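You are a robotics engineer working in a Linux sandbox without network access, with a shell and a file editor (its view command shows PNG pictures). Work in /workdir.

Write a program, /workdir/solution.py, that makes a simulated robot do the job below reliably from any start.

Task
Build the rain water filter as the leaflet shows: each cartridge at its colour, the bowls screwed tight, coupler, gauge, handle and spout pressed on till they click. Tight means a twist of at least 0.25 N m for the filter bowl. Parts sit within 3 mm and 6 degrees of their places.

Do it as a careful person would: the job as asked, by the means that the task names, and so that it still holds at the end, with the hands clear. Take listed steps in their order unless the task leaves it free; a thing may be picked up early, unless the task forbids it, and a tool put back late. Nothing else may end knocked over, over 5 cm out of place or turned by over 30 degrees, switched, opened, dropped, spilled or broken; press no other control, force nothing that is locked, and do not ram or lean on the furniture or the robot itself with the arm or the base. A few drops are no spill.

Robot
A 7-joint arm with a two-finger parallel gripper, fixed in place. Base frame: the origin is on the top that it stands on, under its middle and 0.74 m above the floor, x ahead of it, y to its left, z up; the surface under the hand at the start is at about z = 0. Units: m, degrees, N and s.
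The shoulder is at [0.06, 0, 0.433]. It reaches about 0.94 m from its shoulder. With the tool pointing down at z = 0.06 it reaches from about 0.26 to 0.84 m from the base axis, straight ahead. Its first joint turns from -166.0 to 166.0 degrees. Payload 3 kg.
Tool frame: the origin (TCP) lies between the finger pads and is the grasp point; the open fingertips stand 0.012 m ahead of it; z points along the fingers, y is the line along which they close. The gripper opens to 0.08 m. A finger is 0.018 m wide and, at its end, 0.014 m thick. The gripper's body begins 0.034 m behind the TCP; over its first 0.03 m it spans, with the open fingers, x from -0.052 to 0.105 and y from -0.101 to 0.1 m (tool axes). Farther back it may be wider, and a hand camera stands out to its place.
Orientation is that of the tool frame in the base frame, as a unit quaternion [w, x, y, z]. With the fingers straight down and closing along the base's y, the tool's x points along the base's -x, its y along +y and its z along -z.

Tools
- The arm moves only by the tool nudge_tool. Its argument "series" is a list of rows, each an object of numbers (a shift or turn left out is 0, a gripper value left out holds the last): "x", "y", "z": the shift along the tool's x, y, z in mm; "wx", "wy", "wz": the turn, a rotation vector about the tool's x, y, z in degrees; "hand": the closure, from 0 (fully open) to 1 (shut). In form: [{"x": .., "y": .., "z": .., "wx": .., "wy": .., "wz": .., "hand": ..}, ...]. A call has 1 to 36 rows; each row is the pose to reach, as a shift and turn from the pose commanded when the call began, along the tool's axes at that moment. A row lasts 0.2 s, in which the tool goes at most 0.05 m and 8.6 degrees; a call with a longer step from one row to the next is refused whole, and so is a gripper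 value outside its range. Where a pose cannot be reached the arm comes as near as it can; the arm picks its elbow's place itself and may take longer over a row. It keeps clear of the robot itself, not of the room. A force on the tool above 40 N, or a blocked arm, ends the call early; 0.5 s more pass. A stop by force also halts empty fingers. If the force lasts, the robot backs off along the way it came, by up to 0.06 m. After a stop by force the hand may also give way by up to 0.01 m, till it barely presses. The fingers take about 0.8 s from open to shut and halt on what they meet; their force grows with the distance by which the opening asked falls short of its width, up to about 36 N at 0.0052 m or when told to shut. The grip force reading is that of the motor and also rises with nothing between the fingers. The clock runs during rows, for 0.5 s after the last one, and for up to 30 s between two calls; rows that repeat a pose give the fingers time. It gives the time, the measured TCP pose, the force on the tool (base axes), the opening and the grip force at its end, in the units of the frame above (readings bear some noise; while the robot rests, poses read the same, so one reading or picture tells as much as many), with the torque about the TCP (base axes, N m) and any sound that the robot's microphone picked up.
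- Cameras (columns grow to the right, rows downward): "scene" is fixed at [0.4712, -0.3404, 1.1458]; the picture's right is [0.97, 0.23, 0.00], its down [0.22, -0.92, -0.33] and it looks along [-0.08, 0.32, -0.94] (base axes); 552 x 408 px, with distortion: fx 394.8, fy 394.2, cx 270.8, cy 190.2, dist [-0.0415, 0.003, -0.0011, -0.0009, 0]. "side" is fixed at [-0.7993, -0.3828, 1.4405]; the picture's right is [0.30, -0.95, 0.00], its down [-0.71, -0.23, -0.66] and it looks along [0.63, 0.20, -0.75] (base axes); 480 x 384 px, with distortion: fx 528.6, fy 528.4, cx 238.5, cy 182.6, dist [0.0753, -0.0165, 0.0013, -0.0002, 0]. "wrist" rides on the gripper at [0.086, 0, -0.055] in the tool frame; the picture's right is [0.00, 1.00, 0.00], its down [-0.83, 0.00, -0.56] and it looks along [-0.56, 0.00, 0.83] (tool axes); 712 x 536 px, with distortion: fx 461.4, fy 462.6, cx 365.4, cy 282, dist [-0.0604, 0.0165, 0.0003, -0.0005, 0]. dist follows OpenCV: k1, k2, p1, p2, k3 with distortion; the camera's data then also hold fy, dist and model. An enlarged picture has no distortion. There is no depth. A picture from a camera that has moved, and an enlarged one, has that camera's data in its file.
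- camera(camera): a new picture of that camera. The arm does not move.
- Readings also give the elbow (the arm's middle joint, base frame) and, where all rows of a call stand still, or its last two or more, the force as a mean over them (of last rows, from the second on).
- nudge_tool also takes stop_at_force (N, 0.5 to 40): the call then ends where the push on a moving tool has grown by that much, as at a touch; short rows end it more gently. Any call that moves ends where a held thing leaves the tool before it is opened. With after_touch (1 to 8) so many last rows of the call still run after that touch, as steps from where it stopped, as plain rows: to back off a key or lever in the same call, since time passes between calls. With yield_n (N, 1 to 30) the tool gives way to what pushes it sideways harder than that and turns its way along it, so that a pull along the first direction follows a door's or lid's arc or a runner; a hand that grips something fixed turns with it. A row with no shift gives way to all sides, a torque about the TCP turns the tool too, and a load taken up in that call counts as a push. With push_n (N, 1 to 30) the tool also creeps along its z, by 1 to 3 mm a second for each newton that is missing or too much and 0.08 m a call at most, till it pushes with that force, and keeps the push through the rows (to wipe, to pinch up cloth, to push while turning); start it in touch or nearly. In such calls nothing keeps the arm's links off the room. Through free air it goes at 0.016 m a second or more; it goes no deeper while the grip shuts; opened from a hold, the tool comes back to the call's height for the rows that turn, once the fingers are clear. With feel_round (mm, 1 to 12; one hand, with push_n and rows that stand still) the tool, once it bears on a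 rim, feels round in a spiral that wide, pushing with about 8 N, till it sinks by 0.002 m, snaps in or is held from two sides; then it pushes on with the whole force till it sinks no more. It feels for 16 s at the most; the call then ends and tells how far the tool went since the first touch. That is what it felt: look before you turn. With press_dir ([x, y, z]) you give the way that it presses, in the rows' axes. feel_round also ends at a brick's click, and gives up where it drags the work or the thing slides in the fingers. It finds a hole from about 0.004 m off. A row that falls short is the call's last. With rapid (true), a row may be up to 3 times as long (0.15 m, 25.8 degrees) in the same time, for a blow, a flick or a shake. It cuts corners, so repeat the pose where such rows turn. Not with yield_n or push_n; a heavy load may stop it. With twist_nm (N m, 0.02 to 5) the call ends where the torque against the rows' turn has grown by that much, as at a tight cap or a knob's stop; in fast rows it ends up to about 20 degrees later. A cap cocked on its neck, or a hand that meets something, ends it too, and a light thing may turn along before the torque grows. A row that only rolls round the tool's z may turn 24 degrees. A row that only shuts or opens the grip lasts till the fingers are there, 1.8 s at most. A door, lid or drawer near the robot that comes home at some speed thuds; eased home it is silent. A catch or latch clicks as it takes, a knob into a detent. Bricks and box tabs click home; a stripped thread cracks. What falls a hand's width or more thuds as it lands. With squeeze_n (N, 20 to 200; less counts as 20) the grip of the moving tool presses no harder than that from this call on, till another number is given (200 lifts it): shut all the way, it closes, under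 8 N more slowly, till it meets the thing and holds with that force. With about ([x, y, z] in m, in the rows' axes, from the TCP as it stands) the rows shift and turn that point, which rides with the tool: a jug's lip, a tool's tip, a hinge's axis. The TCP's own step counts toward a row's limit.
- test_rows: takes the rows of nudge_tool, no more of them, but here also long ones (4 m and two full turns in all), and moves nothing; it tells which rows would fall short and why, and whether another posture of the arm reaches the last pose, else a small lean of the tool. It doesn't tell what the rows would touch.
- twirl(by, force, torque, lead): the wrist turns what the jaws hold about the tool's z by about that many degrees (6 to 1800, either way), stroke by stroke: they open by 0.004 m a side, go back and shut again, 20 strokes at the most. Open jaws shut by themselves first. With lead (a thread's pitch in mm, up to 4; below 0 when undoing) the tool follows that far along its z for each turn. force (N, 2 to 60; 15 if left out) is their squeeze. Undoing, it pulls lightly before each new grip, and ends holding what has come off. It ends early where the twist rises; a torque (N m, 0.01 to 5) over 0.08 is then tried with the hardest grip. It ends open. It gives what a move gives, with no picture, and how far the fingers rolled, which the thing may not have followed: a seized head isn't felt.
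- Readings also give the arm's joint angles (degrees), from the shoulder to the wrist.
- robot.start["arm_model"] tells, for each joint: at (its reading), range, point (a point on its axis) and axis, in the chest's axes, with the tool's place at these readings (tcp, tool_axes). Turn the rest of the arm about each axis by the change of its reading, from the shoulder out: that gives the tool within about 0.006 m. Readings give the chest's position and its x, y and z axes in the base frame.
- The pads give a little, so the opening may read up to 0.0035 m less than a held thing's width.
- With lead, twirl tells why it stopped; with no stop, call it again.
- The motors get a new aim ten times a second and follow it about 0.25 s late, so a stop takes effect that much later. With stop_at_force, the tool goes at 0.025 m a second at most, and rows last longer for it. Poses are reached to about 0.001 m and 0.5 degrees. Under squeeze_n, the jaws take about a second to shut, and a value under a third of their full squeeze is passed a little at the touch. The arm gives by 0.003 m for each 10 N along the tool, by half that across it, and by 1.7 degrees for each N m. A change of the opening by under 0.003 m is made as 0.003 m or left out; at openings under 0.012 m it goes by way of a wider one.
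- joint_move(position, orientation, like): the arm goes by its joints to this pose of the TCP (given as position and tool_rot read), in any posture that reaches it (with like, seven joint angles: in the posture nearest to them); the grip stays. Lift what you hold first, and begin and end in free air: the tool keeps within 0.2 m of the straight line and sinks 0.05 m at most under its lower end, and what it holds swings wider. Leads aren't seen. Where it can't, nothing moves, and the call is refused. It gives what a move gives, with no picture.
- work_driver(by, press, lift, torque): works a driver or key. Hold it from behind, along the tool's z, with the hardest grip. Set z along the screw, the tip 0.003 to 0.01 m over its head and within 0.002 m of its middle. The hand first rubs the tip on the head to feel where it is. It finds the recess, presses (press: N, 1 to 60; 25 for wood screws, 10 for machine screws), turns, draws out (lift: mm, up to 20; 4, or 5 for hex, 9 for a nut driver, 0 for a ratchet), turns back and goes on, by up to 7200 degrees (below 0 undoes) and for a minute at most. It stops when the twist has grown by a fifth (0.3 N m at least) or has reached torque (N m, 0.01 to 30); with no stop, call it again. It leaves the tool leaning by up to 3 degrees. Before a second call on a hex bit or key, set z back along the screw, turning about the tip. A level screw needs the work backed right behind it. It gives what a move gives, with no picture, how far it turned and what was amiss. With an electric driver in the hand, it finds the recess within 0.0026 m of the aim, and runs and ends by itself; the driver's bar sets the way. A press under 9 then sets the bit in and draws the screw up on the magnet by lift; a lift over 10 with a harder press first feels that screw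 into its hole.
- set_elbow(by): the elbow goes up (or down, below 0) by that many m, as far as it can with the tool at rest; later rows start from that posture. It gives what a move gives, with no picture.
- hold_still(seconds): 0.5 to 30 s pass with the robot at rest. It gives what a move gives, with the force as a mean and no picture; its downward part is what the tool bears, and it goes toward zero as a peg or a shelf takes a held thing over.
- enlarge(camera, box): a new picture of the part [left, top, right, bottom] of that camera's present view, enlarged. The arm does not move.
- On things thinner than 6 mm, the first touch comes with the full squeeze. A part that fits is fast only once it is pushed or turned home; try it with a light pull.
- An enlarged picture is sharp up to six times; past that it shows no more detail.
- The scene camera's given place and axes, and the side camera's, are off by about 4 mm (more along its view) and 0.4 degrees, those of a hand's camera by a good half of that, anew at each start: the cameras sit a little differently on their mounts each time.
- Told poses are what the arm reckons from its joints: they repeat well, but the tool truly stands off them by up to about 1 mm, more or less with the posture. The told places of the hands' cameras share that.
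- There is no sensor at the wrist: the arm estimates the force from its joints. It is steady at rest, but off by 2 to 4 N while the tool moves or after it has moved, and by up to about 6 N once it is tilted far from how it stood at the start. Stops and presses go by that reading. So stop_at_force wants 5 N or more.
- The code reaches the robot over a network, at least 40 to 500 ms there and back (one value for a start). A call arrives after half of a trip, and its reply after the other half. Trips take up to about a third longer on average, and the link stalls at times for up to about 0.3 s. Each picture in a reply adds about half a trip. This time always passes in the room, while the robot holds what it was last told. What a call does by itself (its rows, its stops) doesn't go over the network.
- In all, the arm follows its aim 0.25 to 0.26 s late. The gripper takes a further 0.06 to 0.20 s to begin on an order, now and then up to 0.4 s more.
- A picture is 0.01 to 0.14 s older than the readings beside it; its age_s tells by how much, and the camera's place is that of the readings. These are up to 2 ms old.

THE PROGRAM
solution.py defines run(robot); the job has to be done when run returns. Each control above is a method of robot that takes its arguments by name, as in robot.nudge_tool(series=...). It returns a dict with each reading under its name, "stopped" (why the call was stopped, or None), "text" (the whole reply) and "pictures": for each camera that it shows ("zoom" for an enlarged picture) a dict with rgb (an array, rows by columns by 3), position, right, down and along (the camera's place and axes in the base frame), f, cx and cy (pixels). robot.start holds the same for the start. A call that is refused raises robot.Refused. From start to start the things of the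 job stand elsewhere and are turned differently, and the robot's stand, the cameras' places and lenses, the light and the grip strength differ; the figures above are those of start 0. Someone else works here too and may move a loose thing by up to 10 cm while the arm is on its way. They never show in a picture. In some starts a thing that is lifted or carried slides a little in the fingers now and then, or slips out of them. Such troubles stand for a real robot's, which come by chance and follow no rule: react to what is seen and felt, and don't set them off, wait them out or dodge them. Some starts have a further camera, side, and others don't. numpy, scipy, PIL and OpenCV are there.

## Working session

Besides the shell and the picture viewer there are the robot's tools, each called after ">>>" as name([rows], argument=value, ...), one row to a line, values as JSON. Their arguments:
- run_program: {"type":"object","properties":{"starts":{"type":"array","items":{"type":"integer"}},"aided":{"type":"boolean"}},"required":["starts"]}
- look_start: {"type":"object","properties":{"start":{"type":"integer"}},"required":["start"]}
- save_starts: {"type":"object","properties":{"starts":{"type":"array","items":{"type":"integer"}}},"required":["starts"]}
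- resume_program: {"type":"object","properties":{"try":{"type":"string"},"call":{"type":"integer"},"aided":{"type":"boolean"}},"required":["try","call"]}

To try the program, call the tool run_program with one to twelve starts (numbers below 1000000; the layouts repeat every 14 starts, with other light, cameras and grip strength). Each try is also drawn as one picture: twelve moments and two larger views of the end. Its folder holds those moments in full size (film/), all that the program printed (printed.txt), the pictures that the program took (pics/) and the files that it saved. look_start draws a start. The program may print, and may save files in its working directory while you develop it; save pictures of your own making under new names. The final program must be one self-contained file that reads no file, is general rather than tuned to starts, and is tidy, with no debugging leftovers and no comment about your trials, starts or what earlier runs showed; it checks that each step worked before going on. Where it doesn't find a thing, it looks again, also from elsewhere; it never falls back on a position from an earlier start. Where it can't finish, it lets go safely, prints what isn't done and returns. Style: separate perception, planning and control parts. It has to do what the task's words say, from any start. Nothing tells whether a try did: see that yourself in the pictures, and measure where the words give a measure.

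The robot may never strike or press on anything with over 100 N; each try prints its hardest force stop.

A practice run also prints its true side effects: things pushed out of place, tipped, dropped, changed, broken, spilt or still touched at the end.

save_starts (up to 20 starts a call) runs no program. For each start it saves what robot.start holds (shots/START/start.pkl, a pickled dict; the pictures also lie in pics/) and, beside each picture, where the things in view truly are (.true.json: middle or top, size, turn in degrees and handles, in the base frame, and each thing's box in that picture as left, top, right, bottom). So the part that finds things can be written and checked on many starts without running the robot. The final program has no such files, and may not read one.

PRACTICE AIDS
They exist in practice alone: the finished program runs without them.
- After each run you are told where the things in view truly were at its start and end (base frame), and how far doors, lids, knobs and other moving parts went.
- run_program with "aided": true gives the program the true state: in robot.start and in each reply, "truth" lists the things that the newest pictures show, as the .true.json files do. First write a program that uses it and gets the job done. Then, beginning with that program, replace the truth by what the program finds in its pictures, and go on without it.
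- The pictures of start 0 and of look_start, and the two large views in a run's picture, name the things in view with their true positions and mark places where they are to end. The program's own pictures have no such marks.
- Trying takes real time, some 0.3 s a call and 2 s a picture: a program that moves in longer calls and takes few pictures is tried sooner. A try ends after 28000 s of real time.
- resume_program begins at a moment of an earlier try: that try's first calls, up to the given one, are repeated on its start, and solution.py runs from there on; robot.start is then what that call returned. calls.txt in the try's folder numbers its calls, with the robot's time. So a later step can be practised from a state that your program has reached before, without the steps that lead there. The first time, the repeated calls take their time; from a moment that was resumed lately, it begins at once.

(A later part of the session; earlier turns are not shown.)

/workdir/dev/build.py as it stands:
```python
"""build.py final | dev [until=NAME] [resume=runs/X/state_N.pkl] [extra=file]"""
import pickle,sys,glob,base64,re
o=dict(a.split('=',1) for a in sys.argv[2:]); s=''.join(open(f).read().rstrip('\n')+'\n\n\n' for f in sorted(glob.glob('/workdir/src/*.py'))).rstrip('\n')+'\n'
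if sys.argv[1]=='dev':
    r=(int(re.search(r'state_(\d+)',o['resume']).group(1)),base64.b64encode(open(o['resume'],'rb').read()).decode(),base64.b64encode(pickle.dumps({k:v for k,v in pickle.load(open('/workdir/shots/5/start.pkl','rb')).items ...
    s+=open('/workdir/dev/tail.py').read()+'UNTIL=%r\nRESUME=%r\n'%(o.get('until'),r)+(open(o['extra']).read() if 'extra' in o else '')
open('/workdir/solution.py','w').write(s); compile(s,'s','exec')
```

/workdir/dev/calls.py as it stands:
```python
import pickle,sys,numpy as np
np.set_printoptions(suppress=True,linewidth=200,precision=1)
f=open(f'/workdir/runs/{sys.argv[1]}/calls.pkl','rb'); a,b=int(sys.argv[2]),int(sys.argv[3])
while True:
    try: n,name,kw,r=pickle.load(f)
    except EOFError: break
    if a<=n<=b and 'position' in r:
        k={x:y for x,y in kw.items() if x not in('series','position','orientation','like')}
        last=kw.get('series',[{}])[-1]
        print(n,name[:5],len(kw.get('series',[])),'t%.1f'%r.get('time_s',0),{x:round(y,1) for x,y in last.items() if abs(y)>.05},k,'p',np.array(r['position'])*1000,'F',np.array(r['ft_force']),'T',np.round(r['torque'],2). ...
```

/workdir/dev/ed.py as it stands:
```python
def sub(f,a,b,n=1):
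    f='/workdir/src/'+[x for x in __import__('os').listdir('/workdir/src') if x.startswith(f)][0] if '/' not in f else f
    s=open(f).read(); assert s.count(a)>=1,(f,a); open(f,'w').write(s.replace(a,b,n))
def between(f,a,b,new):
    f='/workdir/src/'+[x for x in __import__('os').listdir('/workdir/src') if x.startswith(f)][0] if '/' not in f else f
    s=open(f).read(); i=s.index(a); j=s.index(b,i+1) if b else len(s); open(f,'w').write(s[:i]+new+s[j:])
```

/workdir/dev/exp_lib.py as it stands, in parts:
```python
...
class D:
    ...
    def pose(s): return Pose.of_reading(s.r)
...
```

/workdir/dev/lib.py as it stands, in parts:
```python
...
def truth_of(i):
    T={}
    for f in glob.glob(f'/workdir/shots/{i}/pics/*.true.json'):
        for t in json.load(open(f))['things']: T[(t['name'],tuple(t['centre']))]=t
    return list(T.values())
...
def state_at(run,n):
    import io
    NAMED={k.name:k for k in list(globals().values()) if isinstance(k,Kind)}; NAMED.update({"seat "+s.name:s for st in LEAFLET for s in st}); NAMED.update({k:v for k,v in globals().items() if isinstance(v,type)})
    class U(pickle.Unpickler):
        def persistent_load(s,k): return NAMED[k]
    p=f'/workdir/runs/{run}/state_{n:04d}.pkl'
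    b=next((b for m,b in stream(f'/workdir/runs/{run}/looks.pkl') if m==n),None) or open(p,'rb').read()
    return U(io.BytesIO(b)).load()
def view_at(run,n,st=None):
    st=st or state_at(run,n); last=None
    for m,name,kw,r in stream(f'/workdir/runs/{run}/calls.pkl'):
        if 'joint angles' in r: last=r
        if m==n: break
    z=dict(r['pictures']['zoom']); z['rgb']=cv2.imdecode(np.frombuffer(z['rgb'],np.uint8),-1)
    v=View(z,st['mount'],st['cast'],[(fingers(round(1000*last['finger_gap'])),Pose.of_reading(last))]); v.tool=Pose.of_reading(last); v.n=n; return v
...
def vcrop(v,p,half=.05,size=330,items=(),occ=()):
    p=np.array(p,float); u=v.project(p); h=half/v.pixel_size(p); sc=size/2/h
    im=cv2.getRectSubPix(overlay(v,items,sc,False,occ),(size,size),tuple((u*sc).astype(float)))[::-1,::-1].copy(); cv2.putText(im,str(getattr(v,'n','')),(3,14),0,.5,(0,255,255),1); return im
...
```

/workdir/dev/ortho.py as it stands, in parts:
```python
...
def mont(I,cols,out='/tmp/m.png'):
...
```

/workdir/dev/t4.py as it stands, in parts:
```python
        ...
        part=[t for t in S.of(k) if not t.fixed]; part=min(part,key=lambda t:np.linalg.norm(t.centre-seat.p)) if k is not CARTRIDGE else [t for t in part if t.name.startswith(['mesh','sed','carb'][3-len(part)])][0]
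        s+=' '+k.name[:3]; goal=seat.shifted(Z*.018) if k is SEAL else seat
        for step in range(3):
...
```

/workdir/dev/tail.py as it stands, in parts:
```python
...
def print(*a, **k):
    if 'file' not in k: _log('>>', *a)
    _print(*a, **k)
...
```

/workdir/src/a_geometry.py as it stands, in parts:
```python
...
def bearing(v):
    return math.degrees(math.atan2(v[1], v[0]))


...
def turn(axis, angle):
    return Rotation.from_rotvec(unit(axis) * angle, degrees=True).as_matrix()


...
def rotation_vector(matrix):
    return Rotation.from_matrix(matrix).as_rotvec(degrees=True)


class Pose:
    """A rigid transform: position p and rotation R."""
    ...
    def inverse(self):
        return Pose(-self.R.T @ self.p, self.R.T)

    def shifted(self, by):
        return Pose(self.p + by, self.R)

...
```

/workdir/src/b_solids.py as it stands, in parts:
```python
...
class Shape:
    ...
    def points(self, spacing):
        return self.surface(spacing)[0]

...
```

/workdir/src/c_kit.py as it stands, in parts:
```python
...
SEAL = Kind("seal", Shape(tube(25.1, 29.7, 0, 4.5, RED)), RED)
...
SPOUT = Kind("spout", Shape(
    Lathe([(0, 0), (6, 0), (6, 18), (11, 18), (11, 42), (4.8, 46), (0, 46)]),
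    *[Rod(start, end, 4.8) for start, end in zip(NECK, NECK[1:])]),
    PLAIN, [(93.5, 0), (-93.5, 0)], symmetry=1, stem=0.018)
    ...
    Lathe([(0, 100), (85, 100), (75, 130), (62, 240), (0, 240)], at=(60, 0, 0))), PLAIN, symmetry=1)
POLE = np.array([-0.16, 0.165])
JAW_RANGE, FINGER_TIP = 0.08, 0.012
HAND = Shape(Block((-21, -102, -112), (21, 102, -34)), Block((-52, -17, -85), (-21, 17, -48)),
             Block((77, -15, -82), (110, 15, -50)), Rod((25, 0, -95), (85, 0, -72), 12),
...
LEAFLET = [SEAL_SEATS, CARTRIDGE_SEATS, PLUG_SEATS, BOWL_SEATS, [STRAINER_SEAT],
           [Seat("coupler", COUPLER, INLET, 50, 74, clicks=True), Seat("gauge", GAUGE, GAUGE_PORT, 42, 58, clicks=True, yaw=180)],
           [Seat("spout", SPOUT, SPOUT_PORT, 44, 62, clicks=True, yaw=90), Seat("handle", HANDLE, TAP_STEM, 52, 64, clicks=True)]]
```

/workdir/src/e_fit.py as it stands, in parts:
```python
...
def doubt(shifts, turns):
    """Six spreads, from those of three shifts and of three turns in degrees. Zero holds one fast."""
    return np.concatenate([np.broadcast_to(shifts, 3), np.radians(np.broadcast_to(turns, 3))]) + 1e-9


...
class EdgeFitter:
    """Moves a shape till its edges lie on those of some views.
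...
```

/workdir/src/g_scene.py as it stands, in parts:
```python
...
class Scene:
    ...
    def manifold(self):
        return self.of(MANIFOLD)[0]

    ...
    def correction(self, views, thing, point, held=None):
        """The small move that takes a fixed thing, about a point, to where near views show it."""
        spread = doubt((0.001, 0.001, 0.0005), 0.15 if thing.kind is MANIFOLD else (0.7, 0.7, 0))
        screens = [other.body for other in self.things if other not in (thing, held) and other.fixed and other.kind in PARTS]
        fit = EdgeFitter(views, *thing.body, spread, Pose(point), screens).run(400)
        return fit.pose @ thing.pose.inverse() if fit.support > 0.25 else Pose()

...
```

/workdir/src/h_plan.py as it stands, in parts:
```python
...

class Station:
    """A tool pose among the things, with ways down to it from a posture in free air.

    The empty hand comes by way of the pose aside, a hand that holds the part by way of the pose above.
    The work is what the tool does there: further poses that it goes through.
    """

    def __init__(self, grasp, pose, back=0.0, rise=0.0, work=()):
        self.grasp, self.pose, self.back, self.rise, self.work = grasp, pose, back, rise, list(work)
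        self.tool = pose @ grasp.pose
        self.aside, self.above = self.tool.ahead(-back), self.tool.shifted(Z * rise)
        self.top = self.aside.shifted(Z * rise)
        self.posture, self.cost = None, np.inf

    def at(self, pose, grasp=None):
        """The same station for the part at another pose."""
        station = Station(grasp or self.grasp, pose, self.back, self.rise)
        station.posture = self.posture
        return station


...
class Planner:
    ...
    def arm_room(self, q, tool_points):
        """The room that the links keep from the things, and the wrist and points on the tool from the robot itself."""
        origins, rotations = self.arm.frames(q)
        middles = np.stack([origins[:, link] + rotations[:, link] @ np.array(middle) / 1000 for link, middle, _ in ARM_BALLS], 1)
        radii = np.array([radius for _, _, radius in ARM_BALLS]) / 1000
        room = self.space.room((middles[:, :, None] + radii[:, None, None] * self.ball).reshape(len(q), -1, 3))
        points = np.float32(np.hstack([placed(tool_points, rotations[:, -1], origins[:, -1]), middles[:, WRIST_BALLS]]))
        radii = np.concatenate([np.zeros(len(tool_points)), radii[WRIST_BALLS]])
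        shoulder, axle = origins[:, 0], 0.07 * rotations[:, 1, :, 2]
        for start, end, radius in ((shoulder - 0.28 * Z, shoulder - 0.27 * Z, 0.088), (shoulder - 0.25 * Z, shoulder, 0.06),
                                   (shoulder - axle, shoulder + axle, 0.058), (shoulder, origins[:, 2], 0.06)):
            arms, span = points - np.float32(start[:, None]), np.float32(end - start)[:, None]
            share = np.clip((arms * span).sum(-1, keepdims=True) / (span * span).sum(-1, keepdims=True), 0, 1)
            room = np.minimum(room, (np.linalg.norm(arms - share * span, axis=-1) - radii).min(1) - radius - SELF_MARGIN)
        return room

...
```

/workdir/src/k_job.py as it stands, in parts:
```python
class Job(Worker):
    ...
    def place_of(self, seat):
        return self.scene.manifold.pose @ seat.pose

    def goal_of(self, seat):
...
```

```bash
cd /workdir && sed -n '/===== spout/,$p' runs/035_start31/log.txt | cut -c1-190; python dev/calls.py 035_start31 100 140 | cut -c1-200
```

```text
  84  164 ===== spout
  90  192 enter cost 1.1 tilt 43 w 10 pitch 45 p [ 188. -356.   90.] q [ 31.  43. -74. 161.  -2.  16. -77.]
  91  193 find_again spout [ 189.5 -356.2    8.8] d [ 1.1 -1.5  5.4] tilt 4
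  93  195 find_again spout [ 189.2 -356.7    9.8] d [-0.2 -0.5  1. ] tilt 3
  95  201 shut gap 8.9 force 35.8
  99  208 refused joint_move it found no way there; nothing moved
 101  210 refused joint_move it found no way there; nothing moved
 103  211 refused joint_move it found no way there; nothing moved
 105  211 refused joint_move it found no way there; nothing moved
 106  212 refused joint_move it found no way there; nothing moved
 107  212 refused joint_move it found no way there; nothing moved
 109  212 refused joint_move it found no way there; nothing moved
 110  213 refused joint_move it found no way there; nothing moved
 111  213 refused joint_move it found no way there; nothing moved
 111  213 >> spout: no way there
 111  213 ===== spout
 112  214 refused joint_move it found no way there; nothing moved
 118  221 enter cost 2.0 tilt 45 w 10 pitch 45 p [193. -63. 131.] q [-20. -17.  -8. 171.  -1.  71.   3.]
 119  222 fit_held spout 0.59 d [-0.3 -0.   1.3] [-0.5 -0.5  0.5]
 119  222 correction manifold [-1.18 -0.59  0.  ] [-0.02 -0.01  0.04]
 121  226 fit_held spout 0.61 d [0.7 0.2 0.4] [ 0.7  0.5 -0.6]
 121  226 correction manifold [-0.75 -0.57  0.21] [-0.02 -0.02  0.1 ]
 123  230 nudge_tool STOP stopped in row 19: the force on the tool changed by as much as was ask None F [2.3, -2.4, -0.2] p [0.1936, -0.0646, 0.1414]
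 129  235 nudge_tool STOP None snap F [0.0, -7.2, 13.9] p [0.1931, -0.0646, 0.133]
 131  237 press limit 30.0 load [-0.3 -5.3 32.8] over floor 6.7
 137  245 correction manifold [-1.04 -0.4  -0.08] [-0.01 -0.02  0.03]
 137  245 height_at spout 3.1
 137  245 ===== withdrawing
 137  245 >> Not done: seal 1, seal 2, seal 3, cartridge 1, cartridge 2, cartridge 3, plug 1, plug 2, plug 3, bowl 1, bowl 2, bowl 3, strainer, coupler, gauge, handle
 137  245 end
100 joint 0 t243.0 {} {} p [ 175.8 -160.9  262.5] F [-1.5 -1.9 -2.3] T [0.14, 0.01, -0.21] gap 8.9  
102 joint 0 t244.4 {} {} p [ 182.1 -112.6  250.2] F [ 1.2 -1.1  0.1] T [0.1, 0.17, -0.07] gap 8.9  
104 joint 0 t245.8 {} {} p [ 183.9 -101.9  248.4] F [-0.1 -0.7 -3.1] T [0.03, 0.18, -0.21] gap 8.9  
108 joint 0 t247.3 {} {} p [185.7 -96.7 246.9] F [ 0.   0.6 -3.3] T [0.09, 0.26, 0.08] gap 8.9  
113 joint 0 t250.7 {} {} p [227.2  47.9 251.5] F [-0.9 -3.2 -1.2] T [0.03, 0.24, -0.27] gap 8.9  
114 joint 0 t252.3 {} {} p [225.6 177.1 328.8] F [ 0.8 -2.2 -2.5] T [-0.11, 0.35, -0.41] gap 8.9  
115 joint 0 t254.7 {} {} p [258.4  85.7 275.8] F [ 0.6 -1.8 -1.3] T [-0.1, 0.28, -0.3] gap 8.9  
116 joint 0 t256.9 {} {} p [296.6 -10.6 255.8] F [ 2.3 -2.1 -1.5] T [0.2, 0.41, -0.12] gap 8.9  
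117 joint 0 t258.8 {} {} p [193.  -63.7 240.3] F [ 2.  -0.6 -0.8] T [0.09, 0.29, 0.06] gap 8.9  
120 nudge 13 t264.2 {'x': -58.4, 'y': -1.0, 'z': 58.2, 'wx': 0.5, 'wy': 0.6, 'wz': -0.4} {'stop_at_force': 11.0} p [192.8 -65.1 158.9] F [ 2.6 -2.3  0.3] T [0.14, 0.28, -0.06] gap 8.9  
122 nudge 2 t266.1 {'x': -0.9, 'y': 0.4, 'z': 0.6, 'wx': -0.7, 'wy': -0.5, 'wz': 0.3} {'stop_at_force': 11.0} p [193.6 -65.  158. ] F [ 1. -3.  1.] T [0.17, 0.22, 0.04] gap 8.9  
123 nudge 30 t270.6 {'x': -19.7, 'y': -0.2, 'z': 20.1, 'wx': -0.1, 'wy': -0.3, 'wz': 0.3} {'stop_at_force': 6.0} p [193.6 -64.6 141.4] F [ 2.3 -2.4 -0.2] T [0.11, 0.24, -0.08] gap 8.9 stopped in row 1
124 nudge 3 t271.9 {'x': -1.4, 'z': 1.4} {} p [193.8 -64.5 140.2] F [ 2.  -2.4 -0.6] T [0.11, 0.25, -0.04] gap 8.9  
125 nudge 3 t273.3 {'x': -1.4, 'z': 1.4} {} p [193.6 -64.6 137.6] F [ 0.9 -3.2  0.3] T [0.14, 0.17, -0.09] gap 8.9  
126 nudge 3 t274.6 {'x': -1.4, 'z': 1.4} {} p [193.4 -64.7 135.8] F [ 3.4 -3.4 -0.1] T [0.17, 0.12, -0.1] gap 8.9  
127 nudge 3 t275.9 {'x': -1.4, 'z': 1.4} {} p [193.5 -64.  134.3] F [ 2.1 -5.5  2.4] T [0.24, 0.22, -0.07] gap 8.9  
128 nudge 3 t277.2 {'x': -1.4, 'z': 1.4} {} p [193.7 -64.1 134.2] F [ 1.2 -4.6  8.2] T [0.26, 0.3, -0.16] gap 8.9  
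129 nudge 4 t278.7 {'x': -1.1, 'z': 2.1} {} p [193.1 -64.6 133. ] F [ 0.  -7.2 13.9] T [0.25, 0.08, -0.16] gap 8.9  snap
130 nudge 4 t280.2 {'x': -1.1, 'y': -0.1, 'z': 2.1} {} p [193.1 -64.6 133. ] F [ 1.8 -4.5 22.3] T [0.28, 0.1, -0.16] gap 8.9  
131 nudge 4 t281.7 {'x': -1.0, 'z': 2.1} {} p [192.8 -64.5 132.6] F [ 0.7 -8.3 33.8] T [0.4, 0.23, -0.17] gap 8.9  
132 nudge 8 t284.0 {'x': 2.8, 'y': -0.6, 'z': -6.3} {} p [192.8 -64.6 132.6] F [ 3.1 -0.2  7.9] T [0.41, 0.29, -0.22] gap 8.9  
133 nudge 3 t285.3 {'x': 0.6, 'y': 0.4, 'z': -1.3} {} p [192.8 -64.5 132.6] F [ 0.2 -2.2 -2.9] T [0.47, 0.31, -0.2] gap 8.9  
134 nudge 2 t286.4 {'x': -0.3, 'z': 0.9} {} p [192.8 -64.5 132.7] F [ 1.8 -4.8 -2.1] T [0.42, 0.29, -0.18] gap 8.9  
135 nudge 1 t288.0 {'hand': 0.8} {} p [192.8 -64.5 132.6] F [ 1.8 -4.3  0.5] T [0.35, 0.15, -0.2] gap 18.8  
136 nudge 12 t293.5 {'x': 78.1, 'y': 0.3, 'z': -77.8} {'stop_at_force': 25.0} p [192.7 -64.2 242.2] F [ 0.3 -1.5 -0.7] T [0.14, 0.26, -0.16] gap 18.8  
```

View /workdir/runs/035_start31/film.png

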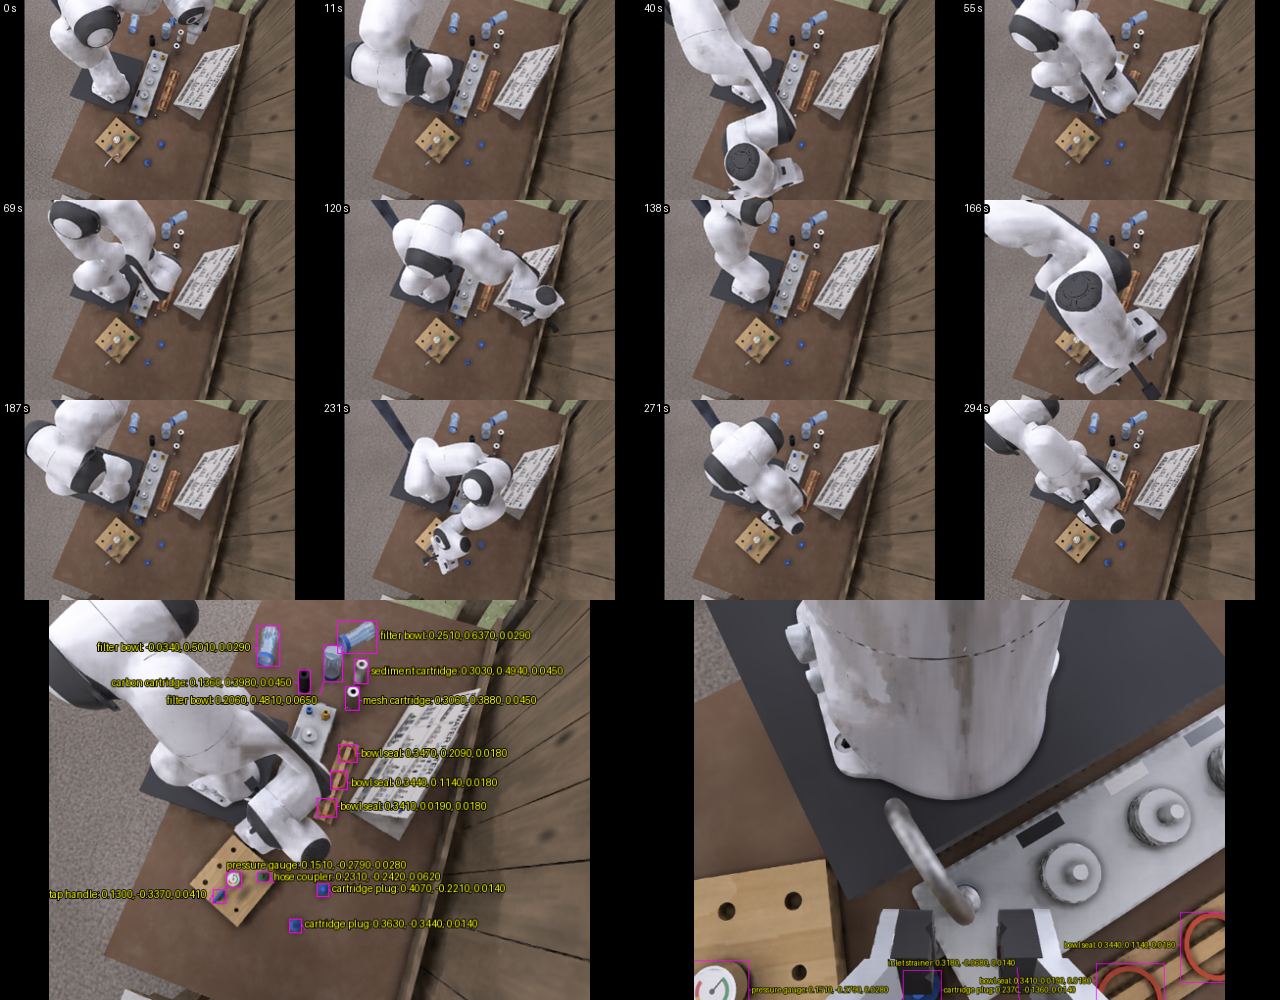

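```bash
cd /workdir && cat > /tmp/t7.py <<'EOF'
exec(open('/workdir/dev/lib.py').read())
run='035_start31'; st=state_at(run,137); v=view_at(run,137,st); S=st['scene']; seat=LEAFLET[-1][0]
P=S.manifold.pose@seat.pose; P=S.correction([v],S.manifold,P.p)@P
print('place',P.p,bearing(P.R[:,0]))
ims=[]
for y in (0,8,16):
    f=EdgeFitter([v],SPOUT.shape,P@Pose(R=turn(Z,y)),doubt((.0004,.0004,.001),(1.5,1.5,5)),Pose(P.p+.018*Z)).run(3000)
    d=P.inverse()@f.pose; noz=f.pose([.06,0,.117]); print('%.2f'%f.support,d.p*1000,rotation_vector(d.R),noz,np.linalg.norm(noz-[.06,0,.16]))
    ims.append(vcrop(v,P([.02,0,.1]),half=.07,size=500,items=[(SPOUT.shape,f.pose)]))
mont(ims,3)
print(json.load(open(glob.glob('/workdir/shots/3/pics/*scene.true.json')[0])).keys(), [t for t in truth_of(3) if 'spout' in t['name']])
EOF
OMP_NUM_THREADS=1 python /tmp/t7.py
```

```text
place [ 0.1898 -0.0626  0.0439] -179.54897182092196
0.76 [-0.6412 -0.0116  2.6297] [-0.0725  1.3669  3.8739] [ 0.1278 -0.0674  0.1621] 0.09562109567653167
0.76 [-0.6422 -0.011   2.6339] [-0.0722  1.3683  3.8769] [ 0.1278 -0.0674  0.1621] 0.09562234366002809
0.76 [-0.6412 -0.0113  2.6376] [-0.0706  1.3699  3.8827] [ 0.1278 -0.0674  0.1621] 0.09562157370527015
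dict_keys(['time_s', 'things']) []
```

View /tmp/m.png

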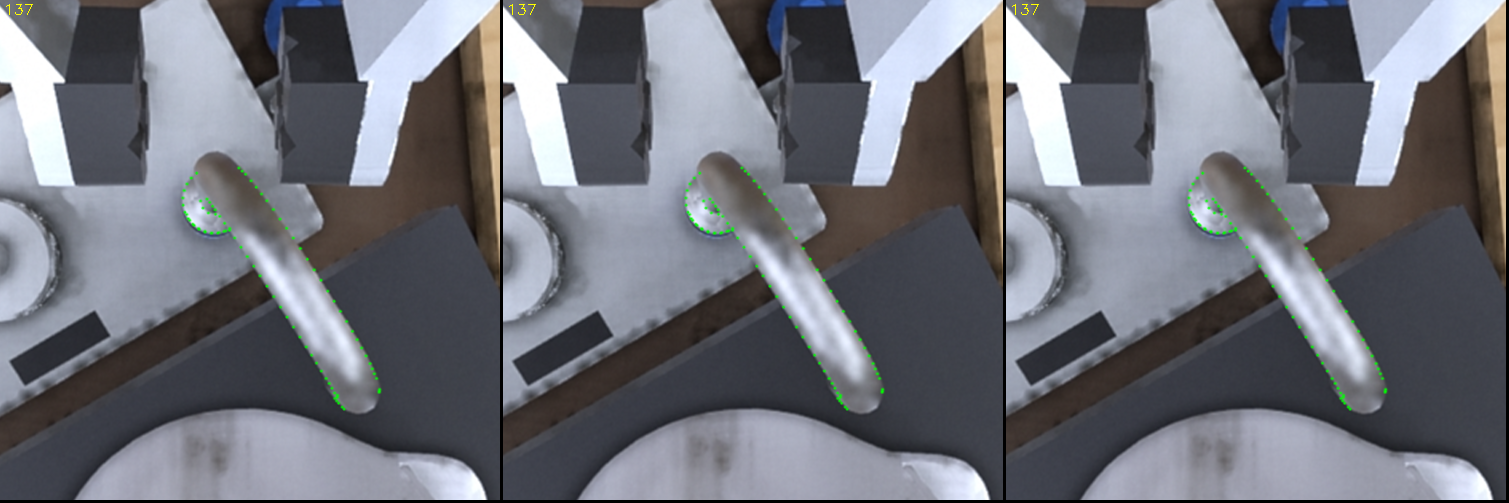

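```bash
cd /workdir && cat > /tmp/e.py <<'EOF'
exec(open('/workdir/dev/ed.py').read())
sub('c','''POLE = np.array([-0.16, 0.165])
''','''POLE = np.array([-0.16, 0.165])
FOOT, FOOT_RADIUS = np.array([0.06, 0.0, 0.16]), 0.1  # the ball about the arm's foot that nothing may enter
''')
sub('h','''((shoulder - 0.28 * Z, shoulder - 0.27 * Z, 0.088), (shoulder - 0.25 * Z, shoulder, 0.06),''',
 '''((0 * shoulder + FOOT, shoulder, 0.06),''')
sub('h','''        shoulder, axle = origins[:, 0], 0.07 * rotations[:, 1, :, 2]
''','''        room = np.minimum(room, (np.linalg.norm(points - FOOT, axis=-1) - radii).min(1) - FOOT_RADIUS)
        shoulder, axle = origins[:, 0], 0.07 * rotations[:, 1, :, 2]
''')
sub('h','''class Station:''','''def swivelled(kind, pose):
    """A pose, turned about its axis by the least that keeps the part off the arm's foot."""
    poses = (pose @ Pose(R=turn(Z, angle)) for angle in sorted(range(-45, 46, 5), key=abs))
    return next((other for other in poses
                 if np.linalg.norm(other(kind.shape.points(0.004)) - FOOT, axis=1).min() > FOOT_RADIUS + 0.007), pose)


class Station:''')
sub('k','''        return self.scene.manifold.pose @ seat.pose
''','''        place = self.scene.manifold.pose @ seat.pose
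        return swivelled(SPOUT, place) if seat.kind is SPOUT else place
''')
s=open('/workdir/dev/t4.py').read().replace("goal=seat.shifted(Z*.018) if k is SEAL else seat","seat=swivelled(k,seat) if k is SPOUT else seat; goal=seat.shifted(Z*.018) if k is SEAL else seat"); open('/workdir/dev/t4.py','w').write(s)
EOF
python /tmp/e.py; grep -n "shoulder + FOOT" -B3 -A6 src/h_plan.py; export OMP_NUM_THREADS=1; (python dev/t4.py 2 9 1 > /tmp/a.txt 2>&1 &) ; python dev/t4.py 3 7 11 > /tmp/b.txt 2>&1; sleep 30; cat /tmp/a.txt /tmp/b.txt
```

```text
239-        radii = np.concatenate([np.zeros(len(tool_points)), radii[WRIST_BALLS]])
240-        room = np.minimum(room, (np.linalg.norm(points - FOOT, axis=-1) - radii).min(1) - FOOT_RADIUS)
241-        shoulder, axle = origins[:, 0], 0.07 * rotations[:, 1, :, 2]
242:        for start, end, radius in ((0 * shoulder + FOOT, shoulder, 0.06),
243-                                   (shoulder - axle, shoulder + axle, 0.058), (shoulder, origins[:, 2], 0.06)):
244-            arms, span = points - np.float32(start[:, None]), np.float32(end - start)[:, None]
245-            share = np.clip((arms * span).sum(-1, keepdims=True) / (span * span).sum(-1, keepdims=True), 0, 1)
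246-            room = np.minimum(room, (np.linalg.norm(arms - share * span, axis=-1) - radii).min(1) - radius - SELF_MARGIN)
247-        return room
248-
2  rake(141,-165)w292.1(45)>[128.  16.][3s] sea:1.8+0.8(30) sea:2.7{3}{3}+2.0(0) sea:2.8+2.5(15) car:0.7(30>30) car:1.6(45>45) car:2.3(45>45){4} plu:1.5(30>30){4} plu:3.3(30>30) plu:4.8(75>75)[5s] bow:2.4(15>75){3}{3}+3.7(30)/105 bow:2.8(30>60)+7.3(15)/45 bow:2.3(15>75){3}+7.7(15)/45 str:0.8 cou:1.3(30>30){3}{3} gau:3.7(15>15){3}{5} spo:3.4(45>45)[17s]{3}{5} han:3.4(45>45){3} 81s
9  rake(241,-143)w291.0(30)>[64.  4.][3s] sea:2.0{5}+0.8(30) sea:2.2{3}+1.9(15) sea:4.2{4}{5}+2.4(15) car:1.0(30>30) car:2.0(45>45) car:2.1(60>60) plu:4.4(14>30){3}{3} plu:3.7(30>30){3} plu:6.0(30>30)[6s]{5} bow:2.1(15>75){3}+3.9(30)/105 bow:2.8(45>45){3}+6.9(0)/75 bow:2.5(30>60)+7.7(15)/45 str:2.0(15>15){4} cou:1.1(15>15){3}{4} gau:3.5(15>15){4}{6} spo:3.2(45>45){4} han:3.9(45>45){3} 64s
1  sea:0.2+0.4(0) sea:0.1+0.5(0) sea:1.7+0.9(30) car:0.0 car:0.3 car:0.9(30>30){3} plu:0.5 plu:0.9(15>15) plu:1.5(30>30) bow:0.3+1.3(0)/150 bow:2.8(0>90){3}:0.4+1.5(0)/150 bow:2.3(30>60)+3.8(0)/105 str:1.3(15>15){3} cou:1.3(30>30) gau:4.3(45>45){3}{5}:0.5{3} spo:6.0(60>60) han:3.6(45>45) 35s
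3  sea:1.5+0.8(30) sea:2.3+1.9(0) sea:3.7{3}{4}+2.5(15) car:1.1(30>30){3} car:2.0(45>45) car:2.7(45>45){5} plu:2.7(30>30) plu:2.9(30>30) plu:5.5(15>15)[6s] bow:1.1(30>30)+3.9(0)/105 bow:3.0(15>75){3}+5.9(0)/105 bow:2.5(15>75){4}+7.6(15)/45 str:2.4(15>15){3}{5} cou:1.2(15>15) gau:3.9(15>15){3}{3} spo:3.6(45>45)[17s]{3}{3} han:3.6(45>45){3} 84s
7  sea:1.6+0.8(30) sea:2.7{3}{3}+1.9(15) sea:3.7{4}{4}+2.2(45) car:0.8(30>30){3} car:1.7(45>45) car:2.1(60>60) plu:4.0(30>30){3}{3} plu:2.8(30>30) plu:5.4(15>15)[6s]{3}{3} bow:1.1(30>30)+3.7(30)/105 bow:3.3(0>90){3}+5.8(0)/105 bow:2.3(30>60)+7.7(15)/45 str:FAIL(254,-310) cou:1.2(15>15){3} gau:3.7(15>15){4}{5} spo:3.1(45>45){3}{3} han:3.6(45>45){3} 60s
11  sea:0.3+0.4(0) sea:0.1+0.5(0) sea:0.2+0.6(15) car:0.0 car:0.1 car:0.5(15>15){3} plu:1.8 plu:4.6(30>30) plu:1.2(26>15){3} bow:2.5(15>75)+1.3(0)/150 bow:3.4(33>15):2.2(45>45)+1.6(0)/105 bow:7.1(33>75)+2.0(0)/150 str:1.4(15>15){4}{4} cou:1.4(30>30) gau:3.7{4}{4} spo:3.4(15>15){4} han:3.6(45>45) 25s
```

```bash
cd /workdir && python - <<'EOF'
exec(open('/workdir/dev/ed.py').read())
sub('h','''((0 * shoulder + FOOT, shoulder, 0.06),
                                   (shoulder - axle, shoulder + axle, 0.058), (shoulder, origins[:, 2], 0.06)):''','''((shoulder - 0.25 * Z, shoulder, 0.06), (shoulder - axle, shoulder + axle, 0.058),
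                                   (shoulder, origins[:, 2], 0.06)):''')
EOF
python dev/build.py dev
```

```text
(no output)
```

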